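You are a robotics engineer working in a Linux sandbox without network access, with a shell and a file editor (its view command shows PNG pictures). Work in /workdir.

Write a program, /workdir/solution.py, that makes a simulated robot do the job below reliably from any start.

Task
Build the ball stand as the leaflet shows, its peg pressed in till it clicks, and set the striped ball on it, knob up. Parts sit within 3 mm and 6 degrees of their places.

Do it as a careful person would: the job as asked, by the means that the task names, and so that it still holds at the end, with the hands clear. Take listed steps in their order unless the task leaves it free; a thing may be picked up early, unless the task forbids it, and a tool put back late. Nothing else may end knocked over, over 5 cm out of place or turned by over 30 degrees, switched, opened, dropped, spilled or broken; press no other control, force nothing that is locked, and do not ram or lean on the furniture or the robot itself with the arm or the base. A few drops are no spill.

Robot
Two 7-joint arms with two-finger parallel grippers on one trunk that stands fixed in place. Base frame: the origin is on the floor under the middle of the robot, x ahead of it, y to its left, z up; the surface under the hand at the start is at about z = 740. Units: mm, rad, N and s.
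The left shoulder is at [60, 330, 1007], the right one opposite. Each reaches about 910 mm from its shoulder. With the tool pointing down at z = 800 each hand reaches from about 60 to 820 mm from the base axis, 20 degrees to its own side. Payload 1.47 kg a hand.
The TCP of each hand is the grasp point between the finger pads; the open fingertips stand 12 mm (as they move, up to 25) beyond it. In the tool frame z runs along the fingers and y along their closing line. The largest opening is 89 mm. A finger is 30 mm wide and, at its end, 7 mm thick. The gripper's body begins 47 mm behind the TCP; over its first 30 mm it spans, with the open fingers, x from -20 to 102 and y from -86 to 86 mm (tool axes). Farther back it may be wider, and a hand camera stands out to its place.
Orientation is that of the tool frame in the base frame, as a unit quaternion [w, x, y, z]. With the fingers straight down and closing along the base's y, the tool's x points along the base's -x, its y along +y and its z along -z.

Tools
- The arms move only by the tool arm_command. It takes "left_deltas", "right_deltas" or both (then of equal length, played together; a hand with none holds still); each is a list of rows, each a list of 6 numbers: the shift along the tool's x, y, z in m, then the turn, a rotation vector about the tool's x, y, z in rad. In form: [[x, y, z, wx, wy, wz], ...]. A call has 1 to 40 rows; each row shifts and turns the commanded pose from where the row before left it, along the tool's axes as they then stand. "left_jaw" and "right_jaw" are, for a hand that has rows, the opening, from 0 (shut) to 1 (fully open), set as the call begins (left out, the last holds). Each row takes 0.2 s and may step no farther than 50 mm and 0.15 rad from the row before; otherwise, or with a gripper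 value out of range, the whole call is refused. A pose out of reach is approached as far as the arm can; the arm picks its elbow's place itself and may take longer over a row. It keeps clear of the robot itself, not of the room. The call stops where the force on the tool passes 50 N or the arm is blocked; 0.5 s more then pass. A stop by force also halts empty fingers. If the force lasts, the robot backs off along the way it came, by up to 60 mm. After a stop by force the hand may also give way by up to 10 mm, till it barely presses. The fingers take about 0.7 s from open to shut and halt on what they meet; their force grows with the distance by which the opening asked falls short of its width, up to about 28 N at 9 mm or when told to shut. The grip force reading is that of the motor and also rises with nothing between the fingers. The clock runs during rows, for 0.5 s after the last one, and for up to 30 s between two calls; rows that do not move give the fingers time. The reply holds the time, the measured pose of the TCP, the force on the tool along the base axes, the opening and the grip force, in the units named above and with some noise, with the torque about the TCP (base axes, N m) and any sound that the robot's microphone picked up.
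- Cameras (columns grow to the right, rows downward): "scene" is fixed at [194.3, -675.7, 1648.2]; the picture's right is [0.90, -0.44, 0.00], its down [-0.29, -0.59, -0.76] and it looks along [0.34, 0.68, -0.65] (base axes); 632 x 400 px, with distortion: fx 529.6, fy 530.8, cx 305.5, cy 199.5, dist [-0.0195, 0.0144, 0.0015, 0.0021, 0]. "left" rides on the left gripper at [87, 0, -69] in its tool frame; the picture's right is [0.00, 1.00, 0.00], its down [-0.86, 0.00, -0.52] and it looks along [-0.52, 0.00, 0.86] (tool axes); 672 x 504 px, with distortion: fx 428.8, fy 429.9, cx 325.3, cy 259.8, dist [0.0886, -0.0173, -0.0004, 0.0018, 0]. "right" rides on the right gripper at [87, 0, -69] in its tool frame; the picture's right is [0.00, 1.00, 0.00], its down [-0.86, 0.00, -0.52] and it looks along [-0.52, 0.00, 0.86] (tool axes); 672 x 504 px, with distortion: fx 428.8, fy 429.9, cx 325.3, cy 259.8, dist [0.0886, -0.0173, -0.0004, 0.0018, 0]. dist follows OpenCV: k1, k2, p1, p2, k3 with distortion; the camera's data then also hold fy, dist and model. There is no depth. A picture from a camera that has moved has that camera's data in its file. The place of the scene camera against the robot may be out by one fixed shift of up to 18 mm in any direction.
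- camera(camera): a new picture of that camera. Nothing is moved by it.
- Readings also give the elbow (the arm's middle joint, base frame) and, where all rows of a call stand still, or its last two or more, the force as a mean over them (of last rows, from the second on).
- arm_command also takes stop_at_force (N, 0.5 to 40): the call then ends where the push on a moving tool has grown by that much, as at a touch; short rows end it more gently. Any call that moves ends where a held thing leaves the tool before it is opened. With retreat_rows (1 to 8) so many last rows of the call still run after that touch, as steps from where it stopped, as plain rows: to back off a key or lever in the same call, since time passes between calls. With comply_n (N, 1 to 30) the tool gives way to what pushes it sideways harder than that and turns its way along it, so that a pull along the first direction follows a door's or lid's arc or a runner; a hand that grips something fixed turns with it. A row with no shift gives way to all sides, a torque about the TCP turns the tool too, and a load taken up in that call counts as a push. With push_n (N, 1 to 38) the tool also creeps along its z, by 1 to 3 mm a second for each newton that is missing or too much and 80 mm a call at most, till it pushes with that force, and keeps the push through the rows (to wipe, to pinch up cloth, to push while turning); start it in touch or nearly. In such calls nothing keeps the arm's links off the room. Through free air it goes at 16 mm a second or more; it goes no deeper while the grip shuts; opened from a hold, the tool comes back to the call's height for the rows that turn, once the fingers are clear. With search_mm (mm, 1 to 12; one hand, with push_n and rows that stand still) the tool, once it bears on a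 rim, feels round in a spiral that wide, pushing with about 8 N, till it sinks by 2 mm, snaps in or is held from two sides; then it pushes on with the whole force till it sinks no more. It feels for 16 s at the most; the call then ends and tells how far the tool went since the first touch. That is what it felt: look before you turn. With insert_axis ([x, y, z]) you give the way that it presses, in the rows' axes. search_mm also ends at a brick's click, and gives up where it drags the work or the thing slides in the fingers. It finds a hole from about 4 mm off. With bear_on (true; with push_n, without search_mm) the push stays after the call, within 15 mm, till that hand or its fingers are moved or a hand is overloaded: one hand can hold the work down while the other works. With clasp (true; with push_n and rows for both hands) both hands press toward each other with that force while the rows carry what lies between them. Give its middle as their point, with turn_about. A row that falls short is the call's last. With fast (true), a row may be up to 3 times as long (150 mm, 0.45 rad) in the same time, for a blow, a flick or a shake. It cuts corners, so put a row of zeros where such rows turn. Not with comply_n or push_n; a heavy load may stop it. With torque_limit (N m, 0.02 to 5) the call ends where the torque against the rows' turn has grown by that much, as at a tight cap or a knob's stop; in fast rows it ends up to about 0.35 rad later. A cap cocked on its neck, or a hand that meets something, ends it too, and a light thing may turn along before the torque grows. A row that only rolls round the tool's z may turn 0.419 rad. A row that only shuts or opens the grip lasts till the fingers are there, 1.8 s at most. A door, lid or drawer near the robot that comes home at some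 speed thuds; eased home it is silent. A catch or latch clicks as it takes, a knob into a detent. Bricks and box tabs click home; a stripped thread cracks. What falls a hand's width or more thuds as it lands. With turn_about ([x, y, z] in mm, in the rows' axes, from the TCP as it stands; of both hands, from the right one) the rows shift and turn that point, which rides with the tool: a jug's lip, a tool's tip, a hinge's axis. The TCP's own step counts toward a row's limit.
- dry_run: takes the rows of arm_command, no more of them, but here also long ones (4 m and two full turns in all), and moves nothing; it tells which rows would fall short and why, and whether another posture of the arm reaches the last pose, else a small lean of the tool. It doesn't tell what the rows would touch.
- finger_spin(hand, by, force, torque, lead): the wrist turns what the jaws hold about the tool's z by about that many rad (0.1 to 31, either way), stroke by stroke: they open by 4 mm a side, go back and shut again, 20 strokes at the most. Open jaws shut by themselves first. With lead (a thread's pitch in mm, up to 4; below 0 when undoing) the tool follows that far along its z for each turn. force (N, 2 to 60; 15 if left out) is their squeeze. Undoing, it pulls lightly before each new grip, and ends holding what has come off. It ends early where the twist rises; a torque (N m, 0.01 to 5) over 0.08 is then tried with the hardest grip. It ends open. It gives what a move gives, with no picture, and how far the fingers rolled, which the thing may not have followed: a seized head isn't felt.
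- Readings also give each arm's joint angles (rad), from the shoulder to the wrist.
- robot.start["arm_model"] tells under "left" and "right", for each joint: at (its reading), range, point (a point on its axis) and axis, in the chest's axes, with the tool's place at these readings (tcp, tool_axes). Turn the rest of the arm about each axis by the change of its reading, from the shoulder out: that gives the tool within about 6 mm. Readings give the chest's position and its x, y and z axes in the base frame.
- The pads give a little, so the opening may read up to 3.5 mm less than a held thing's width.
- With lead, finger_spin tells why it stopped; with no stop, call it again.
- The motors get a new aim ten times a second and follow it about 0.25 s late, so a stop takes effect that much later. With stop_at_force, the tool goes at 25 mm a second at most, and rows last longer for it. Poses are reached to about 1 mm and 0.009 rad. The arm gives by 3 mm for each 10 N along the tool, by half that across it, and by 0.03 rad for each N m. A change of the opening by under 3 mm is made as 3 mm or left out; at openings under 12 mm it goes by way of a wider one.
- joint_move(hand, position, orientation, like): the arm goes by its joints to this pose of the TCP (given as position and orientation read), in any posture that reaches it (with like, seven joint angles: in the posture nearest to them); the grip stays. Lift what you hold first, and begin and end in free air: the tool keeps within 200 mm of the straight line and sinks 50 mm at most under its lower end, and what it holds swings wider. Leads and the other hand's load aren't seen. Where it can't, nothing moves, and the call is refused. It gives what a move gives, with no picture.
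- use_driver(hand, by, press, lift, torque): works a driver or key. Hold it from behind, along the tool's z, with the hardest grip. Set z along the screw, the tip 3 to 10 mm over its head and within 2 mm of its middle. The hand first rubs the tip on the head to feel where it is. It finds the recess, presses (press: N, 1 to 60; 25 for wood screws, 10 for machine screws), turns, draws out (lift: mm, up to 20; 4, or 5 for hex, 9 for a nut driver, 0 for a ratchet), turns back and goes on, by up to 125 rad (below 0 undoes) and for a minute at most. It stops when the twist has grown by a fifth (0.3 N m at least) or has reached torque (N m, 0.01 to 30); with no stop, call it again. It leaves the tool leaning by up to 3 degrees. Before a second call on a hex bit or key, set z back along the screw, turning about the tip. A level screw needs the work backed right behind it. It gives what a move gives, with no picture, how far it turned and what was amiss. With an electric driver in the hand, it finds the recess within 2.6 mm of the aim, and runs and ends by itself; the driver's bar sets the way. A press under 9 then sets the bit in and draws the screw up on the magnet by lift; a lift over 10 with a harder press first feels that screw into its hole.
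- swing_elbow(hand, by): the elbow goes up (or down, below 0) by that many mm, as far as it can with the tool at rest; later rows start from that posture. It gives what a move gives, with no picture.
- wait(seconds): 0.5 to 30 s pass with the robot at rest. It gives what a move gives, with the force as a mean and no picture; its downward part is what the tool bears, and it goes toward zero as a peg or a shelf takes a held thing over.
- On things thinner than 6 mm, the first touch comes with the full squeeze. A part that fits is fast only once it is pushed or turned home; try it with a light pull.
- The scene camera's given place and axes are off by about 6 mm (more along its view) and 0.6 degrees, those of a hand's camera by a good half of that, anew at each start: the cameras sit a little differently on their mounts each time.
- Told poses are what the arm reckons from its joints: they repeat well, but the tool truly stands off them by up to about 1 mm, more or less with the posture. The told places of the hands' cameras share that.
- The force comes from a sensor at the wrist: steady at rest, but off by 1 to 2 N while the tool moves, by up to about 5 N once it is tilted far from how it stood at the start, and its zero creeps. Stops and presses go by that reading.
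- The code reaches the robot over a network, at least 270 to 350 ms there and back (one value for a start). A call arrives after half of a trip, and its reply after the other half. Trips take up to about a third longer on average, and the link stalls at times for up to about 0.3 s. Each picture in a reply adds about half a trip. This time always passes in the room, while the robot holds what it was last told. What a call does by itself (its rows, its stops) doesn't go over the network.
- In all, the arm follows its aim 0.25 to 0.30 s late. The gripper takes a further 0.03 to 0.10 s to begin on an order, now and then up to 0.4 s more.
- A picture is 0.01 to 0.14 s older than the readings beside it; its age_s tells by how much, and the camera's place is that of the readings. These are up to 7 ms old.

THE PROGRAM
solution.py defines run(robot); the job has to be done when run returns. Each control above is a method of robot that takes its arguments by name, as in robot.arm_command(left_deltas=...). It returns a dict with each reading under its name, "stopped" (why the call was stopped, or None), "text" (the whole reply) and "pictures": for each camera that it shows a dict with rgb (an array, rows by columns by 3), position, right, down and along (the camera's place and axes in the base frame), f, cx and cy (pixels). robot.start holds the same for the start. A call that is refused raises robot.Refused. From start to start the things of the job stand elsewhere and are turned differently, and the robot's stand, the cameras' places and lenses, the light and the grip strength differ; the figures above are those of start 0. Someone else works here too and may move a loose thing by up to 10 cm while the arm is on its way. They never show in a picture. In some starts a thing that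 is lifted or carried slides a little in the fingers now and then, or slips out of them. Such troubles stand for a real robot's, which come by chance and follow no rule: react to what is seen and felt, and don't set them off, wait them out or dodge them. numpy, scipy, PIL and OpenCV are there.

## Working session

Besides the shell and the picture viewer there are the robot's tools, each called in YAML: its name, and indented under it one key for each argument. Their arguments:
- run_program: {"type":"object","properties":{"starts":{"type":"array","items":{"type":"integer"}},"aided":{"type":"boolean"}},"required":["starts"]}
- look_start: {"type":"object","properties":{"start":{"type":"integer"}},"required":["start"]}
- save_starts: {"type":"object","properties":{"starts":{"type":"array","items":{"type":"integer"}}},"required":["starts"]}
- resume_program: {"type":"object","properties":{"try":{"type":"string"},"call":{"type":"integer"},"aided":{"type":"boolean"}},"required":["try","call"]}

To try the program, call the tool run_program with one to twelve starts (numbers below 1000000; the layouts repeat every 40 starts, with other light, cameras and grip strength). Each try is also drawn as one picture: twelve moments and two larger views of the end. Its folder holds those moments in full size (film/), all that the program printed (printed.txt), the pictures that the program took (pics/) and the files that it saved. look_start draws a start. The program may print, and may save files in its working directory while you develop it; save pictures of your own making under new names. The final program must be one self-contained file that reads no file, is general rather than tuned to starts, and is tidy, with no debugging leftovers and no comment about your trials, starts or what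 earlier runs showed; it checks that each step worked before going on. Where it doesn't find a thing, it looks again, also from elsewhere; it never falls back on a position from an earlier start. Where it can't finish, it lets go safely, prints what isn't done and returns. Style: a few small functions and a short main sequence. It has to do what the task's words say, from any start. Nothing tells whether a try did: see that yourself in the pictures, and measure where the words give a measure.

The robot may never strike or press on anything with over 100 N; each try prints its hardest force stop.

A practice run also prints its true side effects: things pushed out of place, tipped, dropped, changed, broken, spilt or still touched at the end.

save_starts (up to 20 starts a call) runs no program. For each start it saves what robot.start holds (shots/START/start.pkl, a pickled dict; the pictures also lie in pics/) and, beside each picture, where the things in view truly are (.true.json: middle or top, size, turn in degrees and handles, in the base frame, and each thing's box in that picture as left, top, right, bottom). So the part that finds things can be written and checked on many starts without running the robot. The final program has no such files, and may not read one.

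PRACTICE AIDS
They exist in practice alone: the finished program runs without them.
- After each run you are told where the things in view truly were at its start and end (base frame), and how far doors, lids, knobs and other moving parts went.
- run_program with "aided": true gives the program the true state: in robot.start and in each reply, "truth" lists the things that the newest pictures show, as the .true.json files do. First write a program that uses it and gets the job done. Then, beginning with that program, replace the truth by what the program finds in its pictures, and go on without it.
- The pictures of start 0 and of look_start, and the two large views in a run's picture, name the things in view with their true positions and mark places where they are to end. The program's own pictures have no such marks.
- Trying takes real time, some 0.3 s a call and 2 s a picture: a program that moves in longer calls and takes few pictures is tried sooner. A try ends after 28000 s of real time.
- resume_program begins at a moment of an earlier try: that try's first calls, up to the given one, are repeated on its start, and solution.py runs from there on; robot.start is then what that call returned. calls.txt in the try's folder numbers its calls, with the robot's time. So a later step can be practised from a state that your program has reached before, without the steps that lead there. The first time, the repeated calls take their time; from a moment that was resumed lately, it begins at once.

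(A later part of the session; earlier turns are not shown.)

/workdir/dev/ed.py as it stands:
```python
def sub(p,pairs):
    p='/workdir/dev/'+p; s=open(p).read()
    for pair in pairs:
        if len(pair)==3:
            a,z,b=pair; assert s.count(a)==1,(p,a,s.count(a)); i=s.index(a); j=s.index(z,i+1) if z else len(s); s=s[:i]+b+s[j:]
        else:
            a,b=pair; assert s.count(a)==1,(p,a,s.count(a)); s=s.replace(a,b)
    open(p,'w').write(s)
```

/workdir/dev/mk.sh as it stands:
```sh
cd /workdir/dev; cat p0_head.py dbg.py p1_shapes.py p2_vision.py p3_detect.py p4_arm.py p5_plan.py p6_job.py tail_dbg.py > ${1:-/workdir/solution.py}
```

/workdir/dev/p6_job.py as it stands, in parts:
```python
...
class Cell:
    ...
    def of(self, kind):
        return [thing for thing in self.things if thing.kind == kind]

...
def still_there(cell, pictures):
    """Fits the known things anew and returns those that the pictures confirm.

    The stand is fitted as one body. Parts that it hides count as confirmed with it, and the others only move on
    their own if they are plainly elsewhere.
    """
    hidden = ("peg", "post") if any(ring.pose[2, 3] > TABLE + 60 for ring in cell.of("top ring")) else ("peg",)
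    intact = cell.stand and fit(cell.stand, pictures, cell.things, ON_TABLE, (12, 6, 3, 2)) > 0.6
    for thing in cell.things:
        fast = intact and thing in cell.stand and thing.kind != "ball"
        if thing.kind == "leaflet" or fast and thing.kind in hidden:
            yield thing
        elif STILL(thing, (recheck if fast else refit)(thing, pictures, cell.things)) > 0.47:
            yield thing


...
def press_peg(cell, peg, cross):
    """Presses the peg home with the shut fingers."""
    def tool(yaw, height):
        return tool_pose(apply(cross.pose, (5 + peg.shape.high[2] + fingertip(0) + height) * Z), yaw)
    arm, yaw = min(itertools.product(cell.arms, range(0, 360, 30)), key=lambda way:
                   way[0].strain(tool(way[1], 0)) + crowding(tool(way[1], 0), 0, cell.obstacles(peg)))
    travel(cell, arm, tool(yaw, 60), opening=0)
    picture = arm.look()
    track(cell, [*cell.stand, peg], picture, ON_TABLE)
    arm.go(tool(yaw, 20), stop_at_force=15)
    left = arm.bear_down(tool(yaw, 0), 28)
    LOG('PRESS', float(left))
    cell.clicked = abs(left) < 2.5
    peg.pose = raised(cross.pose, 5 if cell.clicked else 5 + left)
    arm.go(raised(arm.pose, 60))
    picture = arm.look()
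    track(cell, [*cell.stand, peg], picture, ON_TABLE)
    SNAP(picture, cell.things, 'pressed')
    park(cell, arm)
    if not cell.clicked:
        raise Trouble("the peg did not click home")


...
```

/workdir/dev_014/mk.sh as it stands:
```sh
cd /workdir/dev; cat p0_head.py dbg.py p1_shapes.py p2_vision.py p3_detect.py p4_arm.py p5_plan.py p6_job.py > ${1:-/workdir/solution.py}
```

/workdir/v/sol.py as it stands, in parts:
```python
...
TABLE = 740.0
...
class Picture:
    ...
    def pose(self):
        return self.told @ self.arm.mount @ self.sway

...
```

```bash
cd /workdir/runs/021_start90; grep -v "picture\|  call" log.txt | cut -c1-170 | awk '/MOVE/{f=1} f' | head -130
```

```text
 967 MOVE ball right stop cost 0.6 [ 706. -135.  788.] tilt 0 lean 10 -> [ 624. -265.  796.] tilt 0 lean 10
 970 track ['ball'] 0.81 [ 0.16  0.2  -0.18 -0.03 -0.1   0.  ] | vs truth [-1.6 -0.3 -0.3] yaw -3.0 tilt 0.0/0.0
 972 track ['ball'] 0.79 [-0.19 -0.42  0.14 -0.07 -0.19 -0.  ] | vs truth [-1.5  0.2 -0.2] yaw -3.0 tilt 0.2/0.0
 975 track ['ball'] 0.73 [-0.35  0.24  0.13  0.02 -0.23  0.  ] | vs truth [-1.  0. -0.] yaw -3.0 tilt 0.4/0.0
 978 track ['ball'] 0.79 [ 0.04 -0.27  0.06 -0.25 -0.09  0.  ] | vs truth [-1.  -0.1  0. ] yaw -3.2 tilt 0.5/0.0
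 978 track ['ball'] 0.79 [-0. -0. -0.  0.  0. -0.] | vs truth [-1.  -0.1  0. ] yaw -3.2 tilt 0.5/0.0
 978 hold [ 0.86  0.07  0.06  0.24 -0.47  0.04]
 982 adopt ball 0.78 0.77 0.06 [-0.01 -0.01 -0.05  0.    0.01  0.  ]
 982 track ['ball'] 0.78 [-0.   -0.01 -0.    0.    0.   -0.  ] | vs truth [-0.3  1.1  0.5] yaw -3.8 tilt 0.2/0.0
 982 held 0.78 | vs truth [-0.3  1.1  0.5] yaw -3.8 tilt 0.2/0.0
 985 adopt ball 0.78 0.78 0.03 [-0.02 -0.02 -0.01 -0.    0.    0.  ]
 985 track ['ball'] 0.78 [-0.   -0.02 -0.   -0.01  0.    0.  ] | vs truth [-0.3  1.1  0.5] yaw -3.3 tilt 0.1/0.0
 985 held 0.78 | vs truth [-0.3  1.1  0.5] yaw -3.3 tilt 0.1/0.0
 989 SEAT ball 0 0.14 [-0.15 -0.38 -0.17 -0.16 -0.    0.24]
 991 track ['ball'] 0.85 [ 0.32  0.08 -0.1   0.09  0.44 -0.  ] | vs truth [-1.3  0.9 -0.5] yaw -3.0 tilt 0.4/1.0
 991 RESULT ball [ 0.32  0.08 -0.1   0.09  0.44 -0.  ] | vs truth [-1.3  0.9 -0.5] yaw -3.0 tilt 0.4/1.0
 996 MOVE top ring right final cost 0.3 [ 602. -128.  757.] tilt 15 lean 6 -> [382. 129. 814.] tilt 0 lean 10
1000 track ['top ring'] 0.91 [-0.13  0.27  0.01  0.    0.   -0.  ] | vs truth [-0.6  0.  -0.3] yaw -2.1 tilt 15.1/15.0
1002 track ['top ring'] 0.84 [ 0.07 -0.12  0.   -0.01 -0.01  0.04] | vs truth [-0.7 -0.1 -0.3] yaw -2.1 tilt 15.1/15.0
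1005 track ['top ring'] 0.86 [ 0.05  0.06  0.02 -0.04 -0.02  0.16] | vs truth [-0.6 -0.1 -0.3] yaw -1.9 tilt 15.1/15.0
1007 track ['top ring'] 0.47 [-0.45 -0.15 -0.12 -0.03 -0.02  0.15] | vs truth [-1.2  0.2 -1.3] yaw -1.0 tilt 15.1/15.0
1007 track ['top ring'] 0.84 [-0.15 -0.1   1.42 -1.15 -1.14 -0.2 ] | vs truth [-1.   0.2  0.1] yaw -1.0 tilt 14.8/15.0
1007 hold [-0.48 -0.97  0.08 -1.65  0.   -0.23]
1012 adopt top ring 0.87 0.9 1.11 [ 0.03  0.03  0.27  0.23  0.66 -0.14]
1012 track ['top ring'] 0.87 [ 0.03 -0.01  0.02 -0.01 -0.01  0.02] | vs truth [-0.9  0.5  0.1] yaw 0.6 tilt 0.3/1.0
1012 held 0.87 | vs truth [-0.9  0.5  0.1] yaw 0.6 tilt 0.3/1.0
1013 track ['lower rail', 'cross rail', 'peg', 'post', 'post', 'post', 'post'] 0.79 [ 0.25 -2.33  0.   -0.   -0.    0.13] | vs truth [-0.2  0.2  0. ] yaw 0.6 tilt 0.0/0.0
1016 adopt top ring 0.85 0.88 1.06 [ 0.01  0.05  0.24  0.21  0.64 -0.15]
1016 track ['top ring'] 0.84 [-0.    0.02  0.01 -0.01 -0.01  0.01] | vs truth [-0.1 -0.2  0.3] yaw 0.6 tilt 0.3/1.0
1016 held 0.85 | vs truth [-0.1 -0.2  0.3] yaw 0.6 tilt 0.3/1.0
1017 track ['lower rail', 'cross rail', 'peg', 'post', 'post', 'post', 'post'] 0.74 [-0.17 -0.1  -0.   -0.    0.   -0.  ] | vs truth [-0.2  0.   0. ] yaw 0.6 tilt 0.0/0.0
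1022 SEAT top ring 0 -0.76 [ 0.62 -0.65  0.9  -0.02  0.1   0.08]
1026 track ['lower rail', 'cross rail', 'peg', 'post', 'post', 'post', 'post', 'top ring'] 0.79 [ 0.87  0.13 -0.   -0.    0.    0.14] | vs truth [0.3 0.7 0. ] yaw -0.3 ti
1027 track ['top ring'] 0.93 [-0.    0.01 -0.    0.    0.   -0.  ] | vs truth [-0.5  0.6  0. ] yaw -0.2 tilt 0.0/0.0
1027 RESULT top ring [-0.13  0.88 -0.01 -0.   -0.    0.14] | vs truth [-0.5  0.6  0. ] yaw -0.2 tilt 0.0/0.0
1031 MOVE ball right final cost 0.0 [ 624. -265.  795.] tilt 0 lean 0 -> [384. 129. 856.] tilt 0 lean 0
1034 track ['ball'] 0.83 [-0.19 -0.3   0.36 -0.05 -0.33  0.  ] | vs truth [-0.9  0.9 -0.2] yaw -3.0 tilt 0.1/1.0
1036 track ['ball'] 0.79 [ 0.03  0.01 -0.16  0.01 -0.14  0.  ] | vs truth [-0.9  0.8 -0.3] yaw -3.0 tilt 0.1/1.0
1039 track ['ball'] 0.71 [ 0.02  0.18 -0.08  0.06  0.02 -0.  ] | vs truth [-1.1  0.8 -0.4] yaw -3.0 tilt 0.1/1.0
1042 track ['ball'] 0.78 [-0.04 -0.17 -0.04 -0.17 -0.03 -0.  ] | vs truth [-1.   0.8 -0.4] yaw -2.9 tilt 0.0/0.0
1042 track ['ball'] 0.78 [-0.  0. -0.  0.  0. -0.] | vs truth [-1.   0.8 -0.4] yaw -2.9 tilt 0.0/0.0
1042 hold [ 0.08  0.06  0.1   0.16  0.26 -0.  ]
1047 adopt ball 0.74 0.76 0.26 [ 0.07  0.02  0.21  0.04 -0.04 -0.  ]
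1047 track ['ball'] 0.73 [ 0.    0.03  0.    0.26 -0.    0.  ] | vs truth [-0.7  0.4 -0.6] yaw -3.8 tilt 0.1/0.0
1047 held 0.74 | vs truth [-0.7  0.4 -0.6] yaw -3.8 tilt 0.1/0.0
1048 track ['lower rail', 'cross rail', 'peg', 'post', 'post', 'post', 'post', 'top ring'] 0.84 [ 0.1   0.16 -0.    0.    0.   -0.32] | vs truth [0.2 0.9 0. ] yaw -0.6 ti
1051 adopt ball 0.72 0.75 0.22 [ 0.11  0.    0.11 -0.08 -0.05  0.  ]
1051 track ['ball'] 0.73 [ 0.    0.01  0.   -0.16 -0.    0.  ] | vs truth [-0.8  0.9  0.5] yaw -3.8 tilt 0.2/0.0
1051 held 0.72 | vs truth [-0.8  0.9  0.5] yaw -3.8 tilt 0.2/0.0
1052 track ['lower rail', 'cross rail', 'peg', 'post', 'post', 'post', 'post', 'top ring'] 0.79 [ 0.06 -0.33 -0.    0.    0.   -0.07] | vs truth [0.5 0.7 0. ] yaw -0.7 ti
1055 SEAT ball 0 0.96 [ 0.32 -0.14 -0.96  0.12 -0.14  0.  ]
1059 track ['lower rail', 'cross rail', 'peg', 'post', 'post', 'post', 'post', 'top ring', 'ball'] 0.83 [-0.18  0.4   0.    0.   -0.    0.04] | vs truth [0.1 0.9 0. ] yaw
1059 track ['ball'] 0.77 [ 0.16 -0.1   0.13 -0.18 -0.26 -0.  ] | vs truth [-1.3  1.2 -0.1] yaw -3.3 tilt 0.3/0.0
1059 RESULT ball [ 0.6  -0.03  0.13 -0.18 -0.26  0.04] | vs truth [-1.3  1.2 -0.1] yaw -3.3 tilt 0.3/0.0
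1104 on stand block []
1109 still ball 0.75 | vs truth [-2.3  0.1  2. ] yaw -3.3 tilt 0.4/0.0
1110 adopt cross rail 0.69 0.68 1.56 [-0.09  0.04  0.74  0.92  0.47 -0.2 ]
1110 still cross rail 0.69 | vs truth [-1.8 -0.5  0. ] yaw -0.4 tilt 0.0/0.0
1111 adopt cork ring 0.9 0.9 0.44 [-0.09  0.03  0.25  0.07  0.28 -0.  ]
1111 still cork ring 0.9 | vs truth [-0.9  0.   0. ] yaw -0.1 tilt 0.0/0.0
1112 adopt top ring 0.61 0.67 3.09 [ 0.23  0.73  2.21 -0.41 -0.54 -0.14]
1112 still top ring 0.61 | vs truth [-2.  -0.3  0. ] yaw -0.5 tilt 0.0/0.0
1113 adopt lower rail 0.59 0.72 7.44 [-0.17 -1.23  5.29  0.19  1.34  0.69]
1113 still lower rail 0.72 | vs truth [-0.2 -0.9  5.3] yaw 0.2 tilt 1.4/0.0
1114 find block try_out 2 0.96 [ 574.01 -105.19  752.  ]
1115 adopt block 0.88 0.88 0.34 [-0.05 -0.02  0.28 -0.02  0.1   0.01]
1115 still block 0.88 | vs truth [-1.2 -0.1  0. ] yaw 0.2 tilt 0.0/0.0
1115 THING leaflet [798.25 243.57 740.  ] yaw 14.8 tilt 27.0  | vs truth [-29.1   1.   -0.9] yaw -0.2 tilt 27.0/0.0
1115 THING ball [383.31 127.79 857.98] yaw 149.7 tilt 0.4  | vs truth [-2.3  0.1  2. ] yaw -3.3 tilt 0.4/0.0
1115 THING cross rail [383.17 127.52 740.02] yaw 135.6 tilt 0.0  | vs truth [-1.8 -0.5  0. ] yaw -0.4 tilt 0.0/0.0
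1115 THING cork ring [ 624.08 -264.98  740.02] yaw -0.1 tilt 0.0  | vs truth [-0.9  0.   0. ] yaw -0.1 tilt 0.0/0.0
1115 THING post [344.91  89.4  740.02] yaw 45.5 tilt 0.0  | vs truth [-1.1  0.4  0. ] yaw -0.5 tilt 0.0/0.0
1115 THING post [420.65 166.39 740.02] yaw 45.5 tilt 0.0  | vs truth [-1.3 -0.6  0. ] yaw -0.5 tilt 0.0/0.0
1115 THING post [344.61 165.33 740.02] yaw 135.6 tilt 0.0  | vs truth [-1.4  0.3  0. ] yaw -0.4 tilt 0.0/0.0
1115 THING top ring [382.98 127.71 814.02] yaw -44.5 tilt 0.0  | vs truth [-2.  -0.3  0. ] yaw -0.5 tilt 0.0/0.0
1115 THING lower rail [383.54 126.91 745.32] yaw 46.2 tilt 1.4  | vs truth [-0.2 -0.9  5.3] yaw 0.2 tilt 1.4/0.0
1115 THING post [421.73  89.72 740.02] yaw 135.6 tilt 0.0  | vs truth [-1.3 -0.3  0. ] yaw -0.4 tilt 0.0/0.0
1115 THING peg [383.17 127.52 745.02] yaw 135.6 tilt 0.0  | vs truth [-0.8 -0.5  0.1] yaw -26.4 tilt 0.0/0.0
1115 THING block [ 573.83 -105.12  740.  ] yaw 0.2 tilt 0.0 new | vs truth [-1.2 -0.1  0. ] yaw 0.2 tilt 0.0/0.0
1115 MOVE ball right stop cost 0.0 [383. 128. 858.] tilt 0 lean 0 -> [ 624. -265.  796.] tilt 0 lean 0
1122 track ['ball'] 0.78 [-0.24 -1.39 -2.06  0.19 -0.14 -0.  ] | vs truth [-1.3  1.2 -0.1] yaw -3.3 tilt 0.3/0.0
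1124 track ['ball'] 0.74 [ 0.01 -0.13  0.21 -0.01 -0.12  0.  ] | vs truth [-1.2  1.3  0.1] yaw -3.3 tilt 0.4/0.0
1127 track ['ball'] 0.71 [ 0.04  0.15 -0.14  0.01  0.17  0.  ] | vs truth [-1.4  1.2  0. ] yaw -3.3 tilt 0.3/0.0
1130 track ['ball'] 0.74 [-0.16 -0.31  0.39 -0.33  0.06 -0.  ] | vs truth [-1.3  1.   0.4] yaw -3.3 tilt 0.3/0.0
1130 track ['ball'] 0.74 [ 0.  0.  0.  0. -0.  0.] | vs truth [-1.3  1.   0.4] yaw -3.3 tilt 0.3/0.0
1130 hold [-0.11  0.14 -0.39  0.33  0.15 -0.  ]
1136 adopt ball 0.5 0.55 2.34 [ 0.28 -0.48 -1.35 -0.33 -1.03 -0.  ]
1136 adopt ball 0.5 0.53 2.53 [ 0.39 -0.42 -1.88 -0.3  -0.6  -0.  ]
1136 adopt ball 0.5 0.55 2.73 [ 0.56 -0.22 -2.45 -0.13 -0.21 -0.  ]
1136 adopt ball 0.5 0.46 9.83 [ 5.31 -0.39 -1.39 -0.24 -5.17 -0.05]
1136 adopt ball 0.5 0.45 9.55 [ 5.17 -0.51 -1.58 -0.3  -4.92 -0.06]
1136 adopt ball 0.5 0.41 12.16 [ 6.1   0.17 -4.06  0.11 -5.79 -0.03]
1136 adopt ball 0.5 0.36 4.69 [-2.37 -0.28 -1.92 -0.18  1.93  0.05]
1136 adopt ball 0.5 0.35 5.75 [-2.6  -0.27 -2.39 -0.15  2.64  0.05]
1136 adopt ball 0.5 0.33 7.06 [-2.07 -0.28 -4.39 -0.12  2.64  0.05]
1136 adopt ball 0.5 0.27 27.06 [ 15.19   0.15   0.8    0.08 -14.2   -0.07]
1136 adopt ball 0.5 0.27 26.41 [ 14.98   0.32   0.21   0.19 -13.7   -0.06]
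1136 adopt ball 0.5 0.24 30.58 [ 16.74  -0.46  -5.13  -0.18 -15.66  -0.11]
1137 adopt ball 0.5 0.22 24.76 [-14.07  -0.3   -0.25  -0.1   12.84   0.1 ]
1137 adopt ball 0.5 0.2 29.08 [-16.35   0.05  -0.05  -0.    15.32   0.09]
1137 adopt ball 0.5 0.21 25.14 [-13.66   0.23  -5.37   0.11  12.53   0.07]
1137 track ['ball'] 0.58 [ 0.   -0.48  0.   -0.51 -0.    0.  ] | vs truth [-1.3  2.1 -1.7] yaw -5.1 tilt 0.6/3.0
1137 held 0.5 | vs truth [-1.3  2.1 -1.7] yaw -5.1 tilt 0.6/3.0
1137 track ['cork ring'] 0.92 [ 0.16  0.34 -0.    0.    0.   -0.  ] | vs truth [-0.8  0.4  0. ] yaw -0.1 tilt 0.0/0.0
1140 adopt ball 0.6 0.56 2.16 [ 0.21 -0.07 -1.38  0.   -0.91 -0.  ]
1140 adopt ball 0.6 0.52 2.32 [ 0.28 -0.15 -1.88 -0.04 -0.5  -0.  ]
1140 adopt ball 0.6 0.54 2.55 [ 0.42  0.04 -2.39  0.1  -0.12 -0.  ]
1140 adopt ball 0.6 0.42 9.97 [ 5.4  -0.43 -1.37 -0.21 -5.25 -0.11]
1140 adopt ball 0.6 0.45 9.39 [ 5.07 -0.14 -1.48 -0.02 -4.9  -0.1 ]
1140 adopt ball 0.6 0.35 11.43 [ 5.76 -0.86 -3.44 -0.43 -5.57 -0.13]
1140 adopt ball 0.6 0.53 2.13 [ 0.15 -0.15 -1.78 -0.04 -0.39  0.1 ]
1140 adopt ball 0.6 0.46 3.05 [-0.09 -0.05 -2.56  0.04  0.59  0.1 ]
1140 adopt ball 0.6 0.39 5.25 [-0.41  0.22 -4.34  0.14  1.04  0.09]
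1140 adopt ball 0.6 0.27 26.76 [ 15.02  -0.01   0.76   0.03 -14.04  -0.22]
1141 adopt ball 0.6 0.27 26.7 [ 15.14  -0.05   0.3    0.03 -13.85  -0.22]
1141 adopt ball 0.6 0.23 30.78 [ 16.85  -0.1   -5.28  -0.04 -15.74  -0.22]
1141 adopt ball 0.6 0.21 24.78 [-14.1    0.04  -0.17   0.02  12.83   0.22]
1141 adopt ball 0.6 0.22 25.25 [-14.18   0.04  -0.62   0.02  13.28   0.22]
1141 adopt ball 0.6 0.2 25.19 [-13.63   0.61  -5.47   0.26  12.57   0.19]
1141 track ['ball'] 0.63 [-0.   -0.01  0.02 -0.99  0.   -0.  ] | vs truth [-1.3  1.4 -1.5] yaw -5.1 tilt 1.1/3.0
1141 held 0.6 | vs truth [-1.3  1.4 -1.5] yaw -5.1 tilt 1.1/3.0
1144 SEAT ball 0 -0.32 [ 0.86 -0.32  0.31 -0.05  0.16  0.07]
1147 track ['ball'] 0.84 [-0.42 -0.13 -0.13  0.39 -2.01  0.  ] | vs truth [-0.5  1.3 -0.5] yaw -5.0 tilt 2.1/2.0
1147 RESULT ball [-0.42 -0.13 -0.13  0.39 -2.01  0.  ] | vs truth [-0.5  1.3 -0.5] yaw -5.0 tilt 2.1/2.0
1149 MOVE top ring left stop cost 0.0 [383. 128. 814.] tilt 0 lean 0 -> [ 380. -100.  740.] tilt 0 lean 0
1152 track ['top ring'] 0.63 [ 2.29  0.95  0.01  0.   -0.    0.19] | vs truth [-1.1  2.   0. ] yaw -0.3 tilt 0.0/0.0
1154 track ['top ring'] 0.47 [ 0.26 -0.22  0.   -0.   -0.    0.52] | vs truth [-0.8  2.1  0. ] yaw 0.2 tilt 0.0/0.0
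1157 track ['top ring'] 0.28 [-0.    0.68  0.    0.   -0.   -0.01] | vs truth [-1.3  2.5  0. ] yaw 0.2 tilt 0.0/0.0
1159 TROUBLE the top ring is not where it should be
1205 adopt top ring 0.54 0.73 6.16 [-0.56  0.86 -3.89 -1.12 -1.27 -0.9 ]
```

```bash
cd /workdir/runs; grep "mount" 021_start90/log.txt 019_start90/log.txt; grep -v "picture\|  call" 021_start90/log.txt | cut -c1-170 | awk '/MOVE/{exit} 1' | grep -v "adopt" | tail -50; grep -v "picture\|  call" 021_start90/log.txt | cut -c1-170 | awk '$1>=1205 && $1<1260'
```

```text
021_start90/log.txt: 753 mount [ 0.44 -2.83  3.12  0.21 -0.06 -0.05]
021_start90/log.txt: 753 mount [ 3.69  2.05 -1.89  0.22  0.07 -0.45]
019_start90/log.txt: 290 mount [-0.97 -5.4   4.06 -0.02 -0.04 -0.1 ]
019_start90/log.txt: 290 mount [ 3.83  1.8  -2.28  0.19  0.05 -0.35]
 762 still block 0.49 | vs truth [-1.  -0.1 -0. ] yaw 0.3 tilt 0.0/0.0
 763 still cork ring 0.92 | vs truth [-0.7 -0.1  0. ] yaw -0.1 tilt 0.0/0.0
 763 still post 0.85 | vs truth [-1.5 -0.7  0. ] yaw -0.2 tilt 0.0/0.0
 764 still post 0.73 | vs truth [-1.7 -0.5  0. ] yaw 0.8 tilt 0.0/0.0
 765 still post 0.64 | vs truth [-1.4 -0.6  0. ] yaw 1.6 tilt 0.0/0.0
 766 still post 0.35 
 766 still peg 0.31 | vs truth [ 11.7 -24.2 -14. ] yaw -12.2 tilt 90.0/0.0
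 766 THING leaflet [798.25 243.57 740.  ] yaw 14.8 tilt 27.0 new | vs truth [-29.1   1.   -0.9] yaw -0.2 tilt 27.0/0.0
 766 THING ball [ 706.16 -134.95  787.86] yaw 0.0 tilt 0.1 new | vs truth [-0.2  0.  -0.1] yaw -18.0 tilt 0.1/0.0
 766 THING cross rail [380.87 127.86 740.  ] yaw 45.6 tilt 0.0 new | vs truth [-2.1 -1.1  0. ] yaw -0.4 tilt 0.0/0.0
 766 THING cork ring [ 624.29 -265.05  740.  ] yaw -0.1 tilt 0.0 new | vs truth [-0.7 -0.1  0. ] yaw -0.1 tilt 0.0/0.0
 766 THING post [343.51  89.33 740.  ] yaw 45.8 tilt 0.0 new | vs truth [-1.5 -0.7  0. ] yaw -0.2 tilt 0.0/0.0
 766 THING post [419.26 166.52 740.01] yaw 46.8 tilt 0.0 new | vs truth [-1.7 -0.5  0. ] yaw 0.8 tilt 0.0/0.0
 766 THING post [342.6  165.42 740.  ] yaw 136.6 tilt 0.0 new | vs truth [-1.4 -0.6  0. ] yaw 1.6 tilt 0.0/0.0
 828 still ball 0.78 | vs truth [-0.1  0.1 -0.1] yaw -18.0 tilt 0.1/0.0
 831 still cross rail 0.63 | vs truth [-2.2 -1.1  0. ] yaw -0.4 tilt 0.0/0.0
 833 still cork ring 0.92 | vs truth [-0.7  0.   0. ] yaw -0.1 tilt 0.0/0.0
 834 still post 0.83 | vs truth [-1.6 -0.6  0. ] yaw -0.1 tilt 0.0/0.0
 835 still post 0.65 | vs truth [-1.8 -0.2  0. ] yaw -0.1 tilt 0.0/0.0
 836 still post 0.68 | vs truth [-1.5 -0.7  0. ] yaw 2.3 tilt 0.0/0.0
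 839 find top ring try_out 9 0.38 None
 846 find top ring try_askew 9 0.8 [ 603.17 -129.21  761.69]
 860 find lower rail try_out 9 0.66 [380.94 127.32 752.  ]
 860 find lower rail try_askew 9 0.66 [380.94 127.32 752.  ]
 861 find block try_out 2 0.38 None
 874 find post try_out 54 0.54 [589.89 -90.77 749.  ]
 896 find post try_askew 54 0.54 [589.89 -90.77 749.  ]
 902 find peg try_out 20 0.41 [555.92 -93.43 748.  ]
 909 find peg try_askew 20 0.41 [555.92 -93.43 748.  ]
 929 still top ring 0.82 | vs truth [-0.8 -0.2 -0.3] yaw -2.1 tilt 15.1/15.0
 932 still lower rail 0.73 | vs truth [-1.2 -1.1  0. ] yaw -0.4 tilt 0.0/0.0
 935 still post 0.31 
 936 still peg 0.4 | vs truth [ 171.6 -225.4  -14. ] yaw 31.0 tilt 90.0/0.0
 936 on stand block []
 938 on stand post [np.float64(0.6770762937821325)]
 941 on stand peg [np.float64(0.6083756009850115), np.float64(0.5756826719127321)]
 941 THING leaflet [798.25 243.57 740.  ] yaw 14.8 tilt 27.0  | vs truth [-29.1   1.   -0.9] yaw -0.2 tilt 27.0/0.0
 941 THING ball [ 706.2  -134.9   787.86] yaw -0.0 tilt 0.1  | vs truth [-0.1  0.1 -0.1] yaw -18.0 tilt 0.1/0.0
 941 THING cross rail [381.22 127.56 740.  ] yaw 135.7 tilt 0.0  | vs truth [-1.8 -1.4  0. ] yaw -0.3 tilt 0.0/0.0
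 941 THING cork ring [ 624.29 -264.98  740.01] yaw -0.1 tilt 0.0  | vs truth [-0.7  0.   0. ] yaw -0.1 tilt 0.0/0.0
 941 THING post [343.44  89.44 740.  ] yaw 45.9 tilt 0.0  | vs truth [-1.6 -0.6  0. ] yaw -0.1 tilt 0.0/0.0
 941 THING post [419.2  166.82 740.01] yaw 45.6 tilt 0.0  | vs truth [-1.8 -0.2  0. ] yaw -0.4 tilt 0.0/0.0
 941 THING post [342.5 165.3 740. ] yaw 136.9 tilt 0.0  | vs truth [-1.5 -0.7  0. ] yaw 1.9 tilt 0.0/0.0
 941 THING top ring [ 602.2  -128.35  756.87] yaw 108.9 tilt 15.1 new | vs truth [-0.8 -0.2 -0.3] yaw -2.1 tilt 15.1/15.0
 941 THING lower rail [380.83 127.93 740.01] yaw 45.6 tilt 0.0 new | vs truth [-1.2 -1.1  0. ] yaw -0.4 tilt 0.0/0.0
 941 THING post [420.41  90.62 740.01] yaw -42.8 tilt 0.0  | vs truth [-1.6 -0.4  0. ] yaw 1.2 tilt 0.0/0.0
 941 THING peg [380.29 129.36 746.87] yaw 45.6 tilt 2.9  | vs truth [-1.2 -0.4  1.9] yaw -26.4 tilt 2.9/0.0
 955 track ['lower rail', 'cross rail', 'post', 'post', 'post', 'post', 'peg'] 0.62 [ 1.59  2.19  0.01  0.   -0.   -0.18] | vs truth [-1.6  1.6  0. ] yaw -0.6 tilt 0.0/0.
 960 PRESS -0.25
 963 track ['lower rail', 'cross rail', 'post', 'post', 'post', 'post', 'peg'] 0.59 [ 0.46 -1.78  0.01 -0.   -0.    0.05] | vs truth [-2.   1.7  0. ] yaw 0.5 tilt 0.0/0.0
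1205 adopt top ring 0.54 0.73 6.16 [-0.56  0.86 -3.89 -1.12 -1.27 -0.9 ]
1205 on stand top ring [np.float64(0.7295948782255981)]
1208 still ball 0.8 | vs truth [ 0.4  0.6 -0.6] yaw -35.0 tilt 1.7/2.0
1209 adopt cross rail 0.73 0.72 2.69 [-0.08  0.15  0.42  0.59  1.58  0.16]
1209 still cross rail 0.73 | vs truth [-2.1 -0.8  0. ] yaw -0.2 tilt 0.0/0.0
1210 adopt cork ring 0.73 0.78 1.2 [-0.17  0.4   0.76  0.52 -0.24 -0.  ]
1210 still cork ring 0.73 | vs truth [-0.4 -0.3  0. ] yaw -0.1 tilt 0.0/0.0
1211 adopt post 0.78 0.66 9.13 [-7.67  0.5  -3.02  0.67  8.93  1.59]
1211 still post 0.78 | vs truth [-4.4 -4.2  0. ] yaw -3.8 tilt 0.0/0.0
1212 adopt post 0.68 0.72 4.32 [-1.13  0.18  3.92  0.23  1.45 -0.32]
1212 still post 0.68 | vs truth [-1.2 -0.2  0. ] yaw -0.5 tilt 0.0/0.0
1212 adopt post 0.71 0.72 5.43 [-2.83  0.74 -0.56 -0.38  4.47  8.95]
1212 still post 0.71 | vs truth [-0.8 -1.1  0. ] yaw 1.4 tilt 0.0/0.0
1213 adopt lower rail 0.66 0.73 6.03 [ 0.53  0.37 -3.23 -1.13 -1.8  -0.53]
1213 still lower rail 0.66 | vs truth [-0.2 -1.1  5.3] yaw 0.1 tilt 1.4/0.0
1214 adopt post 0.8 0.85 1.96 [-0.26  0.52  1.72  0.79  0.14 -0.38]
1214 still post 0.8 | vs truth [-1.7  0.6  0. ] yaw 0.6 tilt 0.0/0.0
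1214 adopt peg 0.6 0.63 1.68 [ 0.05  1.28  0.91  3.12 -0.24 -0.  ]
1214 still peg 0.6 | vs truth [-1.7 -0.7  0.1] yaw -26.4 tilt 0.0/0.0
1215 adopt block 0.88 0.88 0.36 [-0.07 -0.    0.22  0.09  0.19  0.01]
1215 still block 0.88 | vs truth [-1.2 -0.1  0. ] yaw 0.1 tilt 0.0/0.0
1216 adopt top ring 0.73 0.73 0.05 [ 0.02 -0.02  0.   -0.    0.01  0.02]
1216 still top ring 0.73 | vs truth [-1.9 -0.4  1.4] yaw -0.5 tilt 0.9/0.0
1218 adopt cross rail 0.72 0.71 31.24 [   0.03    0.     24.   -180.01    0.      0.  ]
1219 adopt post 0.74 0.68 18.5 [ 0.5   0.09 -0.   -0.    0.   90.05]
1219 adopt post 0.68 0.59 18.6 [ 0.08  0.46  0.   -0.    0.   90.87]
1220 adopt post 0.67 0.55 20.74 [-2.19  0.36 -0.   -0.    0.   93.66]
1221 adopt post 0.8 0.72 18.05 [ 0.05  0.03  0.    0.   -0.   89.98]
1221 THING leaflet [798.25 243.57 740.  ] yaw 14.8 tilt 27.0  | vs truth [-29.1   1.   -0.9] yaw -0.2 tilt 27.0/0.0
1221 THING ball [ 624.39 -265.16  795.46] yaw 0.0 tilt 1.7  | vs truth [ 0.4  0.6 -0.6] yaw -35.0 tilt 1.7/2.0
1221 THING cross rail [382.95 127.07 740.02] yaw 135.8 tilt 0.0  | vs truth [-2.1 -0.9  0. ] yaw -0.2 tilt 0.0/0.0
1221 THING cork ring [ 624.55 -265.29  740.02] yaw -0.1 tilt 0.0  | vs truth [-0.4 -0.3  0. ] yaw -0.1 tilt 0.0/0.0
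1221 THING post [341.58  84.15 740.02] yaw 44.9 tilt 0.0  | vs truth [-4.4 -4.9  0. ] yaw -1.1 tilt 0.0/0.0
1221 THING post [420.83 166.76 740.02] yaw 45.5 tilt 0.0  | vs truth [-1.2 -0.2  0. ] yaw -0.5 tilt 0.0/0.0
1221 THING post [344.86 163.33 740.02] yaw 143.2 tilt 0.0  | vs truth [-1.1 -1.7  0. ] yaw 7.2 tilt 0.0/0.0
1221 THING lower rail [383.54 126.68 745.32] yaw 46.1 tilt 1.4  | vs truth [-0.2 -1.1  5.3] yaw 0.1 tilt 1.4/0.0
1221 THING post [421.3   90.6  740.02] yaw 136.6 tilt 0.0  | vs truth [-1.7  0.6  0. ] yaw 0.6 tilt 0.0/0.0
1221 THING peg [382.34 127.26 745.02] yaw 135.6 tilt 0.0  | vs truth [-1.7 -0.7  0.1] yaw -26.4 tilt 0.0/0.0
1221 THING block [ 573.76 -105.09  740.  ] yaw 0.1 tilt 0.0  | vs truth [-1.2 -0.1  0. ] yaw 0.1 tilt 0.0/0.0
1221 THING top ring [383.2  127.58 815.42] yaw 45.5 tilt 0.9  | vs truth [-1.9 -0.4  1.4] yaw -0.5 tilt 0.9/0.0
1221 TROUBLE no grasp brings the lower rail to its place as things lie
```

```bash
cd /workdir/runs; for f in 01[6-9]*/log.txt; do echo $f $(grep "adopt" $f | grep -B0 "lower rail\|cross rail\|top ring" | tail -3 | awk '{print $3,$5,$6,$7}' | tr '\n' '|'); done
```

```text
016_start40/log.txt top 0.79 0.78 0.6|lower 0.88 0.89 1.9|cross 0.87 0.87 1.51|
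016_start42/log.txt top 0.81 0.81 0.98|lower 0.76 0.76 1.72|cross 0.74 0.75 2.08|
016_start49/log.txt cross 0.83 0.83 0.97| |lower 0.8 0.81 2.84|
016_start53/log.txt top 0.87 0.89 1.83|lower 0.77 0.79 2.78|cross 0.86 0.87 2.16|
016_start56/log.txt cross 0.84 0.84 0.37| |lower 0.85 0.86 0.65|
016_start58/log.txt lower 0.88 0.89 0.96| |cross 0.83 0.85 2.71|
017_start45/log.txt |cross 0.75 0.75 0.35|top 0.9 0.9 0.28|
017_start54/log.txt cross 0.77 0.83 2.1| |lower 0.7 0.72 1.4|
017_start67/log.txt top 0.77 0.81 0.88|lower 0.78 0.78 2.46|cross 0.86 0.89 1.07|
017_start71/log.txt top 0.78 0.78 0.69|lower 0.74 0.83 3.45|cross 0.83 0.86 2.48|
017_start75/log.txt top 0.87 0.89 0.41|lower 0.68 0.79 2.0|cross 0.75 0.8 0.86|
017_start76/log.txt top 0.88 0.89 0.95|lower 0.72 0.81 1.69|cross 0.77 0.85 2.2|
017_start78/log.txt top 0.81 0.81 0.44|lower 0.78 0.79 2.16|cross 0.86 0.88 2.0|
017_start96/log.txt cross 0.78 0.8 1.37| |top 0.87 0.87 1.05|
018_start41/log.txt top 0.83 0.85 1.21|lower 0.76 0.82 3.37|cross 0.68 0.84 1.39|
018_start44/log.txt cross 0.65 0.71 2.27| |lower 0.73 0.78 1.79|
018_start46/log.txt cross 0.79 0.84 1.49| |lower 0.83 0.86 1.17|
018_start47/log.txt cross 0.79 0.83 2.38| |top 0.75 0.79 1.28|
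018_start48/log.txt top 0.76 0.8 1.79|lower 0.74 0.77 4.13|cross 0.83 0.85 2.09|
018_start50/log.txt lower 0.8 0.8 0.25|cross 0.84 0.87 0.63|cross 0.89 0.91 0.64|
018_start51/log.txt top 0.78 0.85 1.35|lower 0.76 0.85 1.88|cross 0.85 0.86 2.64|
018_start63/log.txt top 0.84 0.86 1.67|lower 0.77 0.83 2.64|cross 0.74 0.86 3.14|
018_start73/log.txt top 0.78 0.79 0.98|lower 0.73 0.8 1.85|cross 0.72 0.89 4.32|
018_start74/log.txt top 0.74 0.75 1.07|lower 0.82 0.83 1.68|cross 0.67 0.77 2.29|
018_start77/log.txt lower 0.81 0.84 3.79| |cross 0.78 0.89 2.32|
018_start85/log.txt |cross 0.88 0.89 2.28|top 0.78 0.79 0.62|
019_start43/log.txt top 0.81 0.85 2.83|lower 0.78 0.86 3.21|cross 0.74 0.81 3.97|
019_start52/log.txt top 0.75 0.81 1.18|lower 0.85 0.88 0.92|cross 0.74 0.82 1.28|
019_start55/log.txt top 0.67 0.74 2.04|lower 0.71 0.81 1.75|cross 0.67 0.74 2.38|
019_start57/log.txt top 0.8 0.8 0.67|lower 0.82 0.89 3.77|cross 0.71 0.71 1.9|
019_start59/log.txt top 0.71 0.76 2.63|lower 0.85 0.88 2.72|cross 0.68 0.78 5.8|
019_start60/log.txt top 0.8 0.82 0.68|lower 0.81 0.82 1.5|cross 0.74 0.83 2.56|
019_start61/log.txt top 0.85 0.87 0.51|lower 0.76 0.79 1.16|cross 0.81 0.85 1.24|
019_start62/log.txt top 0.92 0.93 0.62|lower 0.87 0.86 0.35|cross 0.84 0.84 1.25|
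019_start64/log.txt cross 0.8 0.83 3.03| |lower 0.81 0.82 1.4|
019_start65/log.txt top 0.83 0.86 2.01|lower 0.81 0.82 0.86|cross 0.81 0.84 1.83|
019_start90/log.txt cross 0.87 0.88 0.58| |top 0.15 0.14 5.48|
019_start91/log.txt top 0.86 0.87 1.31|lower 0.79 0.85 2.41|cross 0.79 0.83 1.83|
```

```bash
cd /workdir/dev; python - <<'E'
from ed import sub
sub('p6_job.py',[
('''    The stand is fitted as one body. Parts that it hides count as confirmed with it, and the others only move on
    their own if they are plainly elsewhere.
    """
    hidden = ("peg", "post") if any(ring.pose[2, 3] > TABLE + 60 for ring in cell.of("top ring")) else ("peg",)
''','''    The stand is fitted as one body. Parts that are locked into it count as confirmed with it, and the others only
    move on their own if they are plainly elsewhere.
    """
    capped = any(ring.pose[2, 3] > TABLE + 60 for ring in cell.of("top ring"))
    locked = ["lower rail", "peg"] + ["cross rail"] * cell.clicked + ["post"] * capped
'''),
('fast and thing.kind in hidden','fast and thing.kind in locked'),
('cell.clicked = abs(left) < 2.5','cell.clicked = bool(abs(left) < 2.5)'),
])
E
sh mk.sh; cd /workdir/runs; for f in 01[6-9]*/log.txt; do echo $f $(grep -c TROUBLE $f) $(grep "still ball" $f | tail -1 | cut -c6-80); done; grep TROUBLE 019_start43/log.txt 019_start60/log.txt
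```

```text
016_start40/log.txt 1 still ball 0.72 | vs truth [ 0.2 -0.5 0.2] yaw 28.1 tilt 0.8/1.0
016_start42/log.txt 0 still ball 0.77 | vs truth [-0.5 0.6 0.5] yaw 12.0 tilt 1.1/1.0
016_start49/log.txt 4 still ball 0.75 | vs truth [-0. -0.5 1. ] yaw -9.0 tilt 0.4/1.0
016_start53/log.txt 1 still ball 0.79 | vs truth [ 0.1 -0. -0.2] yaw -13.0 tilt 0.6/0.0
016_start56/log.txt 10 still ball 0.82 | vs truth [0.9 0.6 0.1] yaw -17.0 tilt 0.3/0.0
016_start58/log.txt 2 still ball 0.81 | vs truth [1.5 0.1 0. ] yaw 22.0 tilt 0.5/0.0
017_start45/log.txt 9 still ball 0.84 | vs truth [1.2 0.7 0.1] yaw -19.0 tilt 0.2/0.0
017_start54/log.txt 2 still ball 0.76 | vs truth [ 0.3 -0.7 -0.5] yaw -41.6 tilt 0.5/0.0
017_start67/log.txt 0 still ball 0.79 | vs truth [ 1. -0.9 -0.2] yaw -15.0 tilt 0.5/0.0
017_start71/log.txt 0 still ball 0.74 | vs truth [-0.4 -0.5 0.2] yaw 23.0 tilt 0.3/1.0
017_start75/log.txt 1 still ball 0.77 | vs truth [0.3 0.7 0.2] yaw 42.0 tilt 0.8/1.0
017_start76/log.txt 1 still ball 0.77 | vs truth [-0.9 -0.2 1. ] yaw 22.9 tilt 0.3/0.0
017_start78/log.txt 0 still ball 0.72 | vs truth [ 0.5 -0.4 -0.7] yaw -3.0 tilt 0.9/0.0
017_start96/log.txt 1 still ball 0.77 | vs truth [-1. 0.7 -0.6] yaw 28.2 tilt 1.0/1.0
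018_start41/log.txt 0 still ball 0.76 | vs truth [-1.2 0.6 -0.5] yaw 8.3 tilt 0.4/1.0
018_start44/log.txt 3 still ball 0.75 | vs truth [ 1.1 0.7 -0.8] yaw -5.0 tilt 0.5/1.0
018_start46/log.txt 1 still ball 0.82 | vs truth [ 0.6 0.1 -0.7] yaw 25.0 tilt 0.5/1.0
018_start47/log.txt 2 still ball 0.75 | vs truth [ 1.4 -0.1 0.5] yaw 27.0 tilt 1.5/0.0
018_start48/log.txt 0 still ball 0.68 | vs truth [-1.7 -1.3 -0.2] yaw -0.3 tilt 1.0/1.0
018_start50/log.txt 0 still ball 0.85 | vs truth [ 0.8 -0. -0.1] yaw -18.0 tilt 0.1/0.0
018_start51/log.txt 1 still ball 0.8 | vs truth [0.5 0.3 0.2] yaw 44.0 tilt 0.5/1.0
018_start63/log.txt 1 still ball 0.8 | vs truth [0.9 1.2 0.5] yaw -32.0 tilt 0.1/0.0
018_start73/log.txt 1 still ball 0.84 | vs truth [-0.5 -0.9 0.9] yaw 31.0 tilt 2.1/1.0
018_start74/log.txt 0 still ball 0.79 | vs truth [-1.6 -0.3 0.7] yaw 31.0 tilt 1.0/1.0
018_start77/log.txt 1 still ball 0.78 | vs truth [-1.1 0.7 0.3] yaw -43.9 tilt 0.5/1.0
018_start85/log.txt 7 still ball 0.77 | vs truth [-0.4 0.2 0.5] yaw -4.0 tilt 1.1/1.0
019_start43/log.txt 2 still ball 0.8 | vs truth [-0.8 0.4 -0.3] yaw -32.0 tilt 0.2/1.0
019_start52/log.txt 1 still ball 0.78 | vs truth [-0.1 0.6 -0.5] yaw 32.8 tilt 0.7/1.0
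019_start55/log.txt 0 still ball 0.76 | vs truth [-0.3 0.2 0.9] yaw 36.0 tilt 1.1/1.0
019_start57/log.txt 2 still ball 0.73 | vs truth [-1. 1.2 0.3] yaw 22.0 tilt 0.4/1.0
019_start59/log.txt 0 still ball 0.79 | vs truth [-1.2 0.8 -1.1] yaw 21.2 tilt 0.4/0.0
019_start60/log.txt 1 still ball 0.82 | vs truth [-0. -0. -0.4] yaw -2.4 tilt 0.6/1.0
019_start61/log.txt 0 still ball 0.79 | vs truth [-0.2 0.1 0.5] yaw 9.0 tilt 0.4/1.0
019_start62/log.txt 20 still ball 0.84 | vs truth [ 0.4 -0.8 0. ] yaw -12.0 tilt 0.6/0.0
019_start64/log.txt 1 still ball 0.79 | vs truth [0.2 0.1 0.8] yaw 34.1 tilt 0.7/1.0
019_start65/log.txt 0 still ball 0.79 | vs truth [ 0. -0. -1.] yaw -32.0 tilt 0.9/1.0
019_start90/log.txt 9 still ball 0.84 | vs truth [0.1 0. 0.2] yaw -18.0 tilt 0.1/0.0
019_start91/log.txt 0 still ball 0.77 | vs truth [-0.5 -0.2 0.4] yaw 40.0 tilt 0.7/0.0
019_start43/log.txt: 563 TROUBLE the peg is not where it should be
019_start43/log.txt:1376 TROUBLE the post is not where it should be
019_start60/log.txt: 716 TROUBLE the post slipped out of the fingers
```

```bash
cd /workdir/runs; grep "MOVE\|TROUBLE\|SEAT\|SWING" 019_start43/log.txt | cut -c1-150
```

```text
 421 MOVE lower rail left final cost 0.0 [438.  29. 740.] tilt 0 lean 0 -> [410. -10. 740.] tilt 0 lean 0
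 466 SEAT lower rail 0 0.16 [ 0.08 -0.35 -0.16 -0.07  0.13  0.01]
 493 MOVE cross rail left final cost 1.7 [556. 333. 740.] tilt 0 lean 0 -> [410. -10. 740.] tilt 0 lean 0
 527 SEAT cross rail 0 -0.29 [-0.77  0.84  0.29 -0.13  0.06  0.09]
 548 MOVE peg right stop cost 5.0 [670. -58. 748.] tilt 90 lean 10 -> [550.   7. 748.] tilt 90 lean 10
 563 TROUBLE the peg is not where it should be
 719 MOVE peg right stop cost 3.8 [ 655. -107.  748.] tilt 90 lean 0 -> [550.   7. 748.] tilt 90 lean 0
 751 SEAT peg 0 -0.34 [ 0.42 -0.19  0.34  0.21  0.11 -0.37]
 760 MOVE peg right final cost 16.5 [546.   6. 748.] tilt 90 lean 50 -> [410. -11. 754.] tilt 0 lean 40
 801 SEAT peg 0 7.82 [-4.8  -0.49 -6.17  0.49 -0.32 -0.2 ]
 812 SEAT peg 1 -0.54 [ 0.79  0.26  0.05 -0.41  0.18  0.22]
 853 MOVE post left final cost 0.1 [518. 207. 740.] tilt 0 lean 0 -> [372.  26. 740.] tilt 0 lean 0
 893 SEAT post 0 0.32 [-0.34  0.39 -0.31  0.07 -0.34 -0.03]
 901 MOVE post left final cost 0.4 [516. 142. 740.] tilt 0 lean 0 -> [449. -50. 740.] tilt 0 lean 0
 937 SEAT post 0 -0.04 [ 0.24  0.41  0.04  0.37 -0.15  0.14]
 946 MOVE post left final cost 0.0 [555. 177. 740.] tilt 0 lean 0 -> [372. -51. 740.] tilt 0 lean 0
 986 SEAT post 0 0.05 [-0.42  0.33 -0.05  0.25  0.27 -0.18]
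 996 MOVE post left final cost 0.0 [458. 143. 740.] tilt 0 lean 0 -> [449.  24. 740.] tilt 0 lean 0
1037 SEAT post 0 0.18 [ 0.63  0.61 -0.19 -0.38 -0.12  0.24]
1052 MOVE top ring right final cost 0.0 [ 702. -203.  740.] tilt 0 lean 0 -> [411. -12. 814.] tilt 0 lean 0
1094 SEAT top ring 0 0.24 [ 0.53 -0.52 -0.24  0.51  0.16  0.08]
1105 MOVE ball right final cost 0.0 [ 410. -239.  788.] tilt 0 lean 0 -> [413. -13. 856.] tilt 0 lean 0
1141 SEAT ball 0 1.18 [-0.02 -0.59 -1.18 -0.06  0.01  0.17]
1237 MOVE ball right stop cost 0.0 [412. -13. 855.] tilt 0 lean 0 -> [ 575. -316.  796.] tilt 0 lean 0
1278 SEAT ball 0 0.58 [ 0.02 -0.14 -0.58  0.14  0.16 -0.05]
1285 MOVE top ring left stop cost 0.0 [412. -13. 814.] tilt 0 lean 0 -> [430. 210. 740.] tilt 0 lean 0
1316 SEAT top ring 0 0.01 [ 0.65 -0.1  -0.01  0.02  0.27 -0.  ]
1324 MOVE post left final cost 0.0 [374. -51. 740.] tilt 0 lean 0 -> [373. -53. 743.] tilt 2 lean 2
1370 SEAT post 0 -3.31 [ 0.78 -0.1   3.32  0.23 -0.63 -0.2 ]
1376 TROUBLE the post is not where it should be
1461 MOVE top ring left final cost 0.0 [430. 208. 740.] tilt 0 lean 0 -> [411. -15. 814.] tilt 0 lean 0
1504 SEAT top ring 0 -0.45 [ 0.4  -0.44  0.45  0.28  0.15  0.14]
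1513 MOVE ball right final cost 0.0 [ 575. -315.  796.] tilt 1 lean 1 -> [411. -15. 856.] tilt 0 lean 0
1544 SEAT ball 0 0.64 [-0.03 -0.06 -0.64 -0.25  0.25 -0.13]
```

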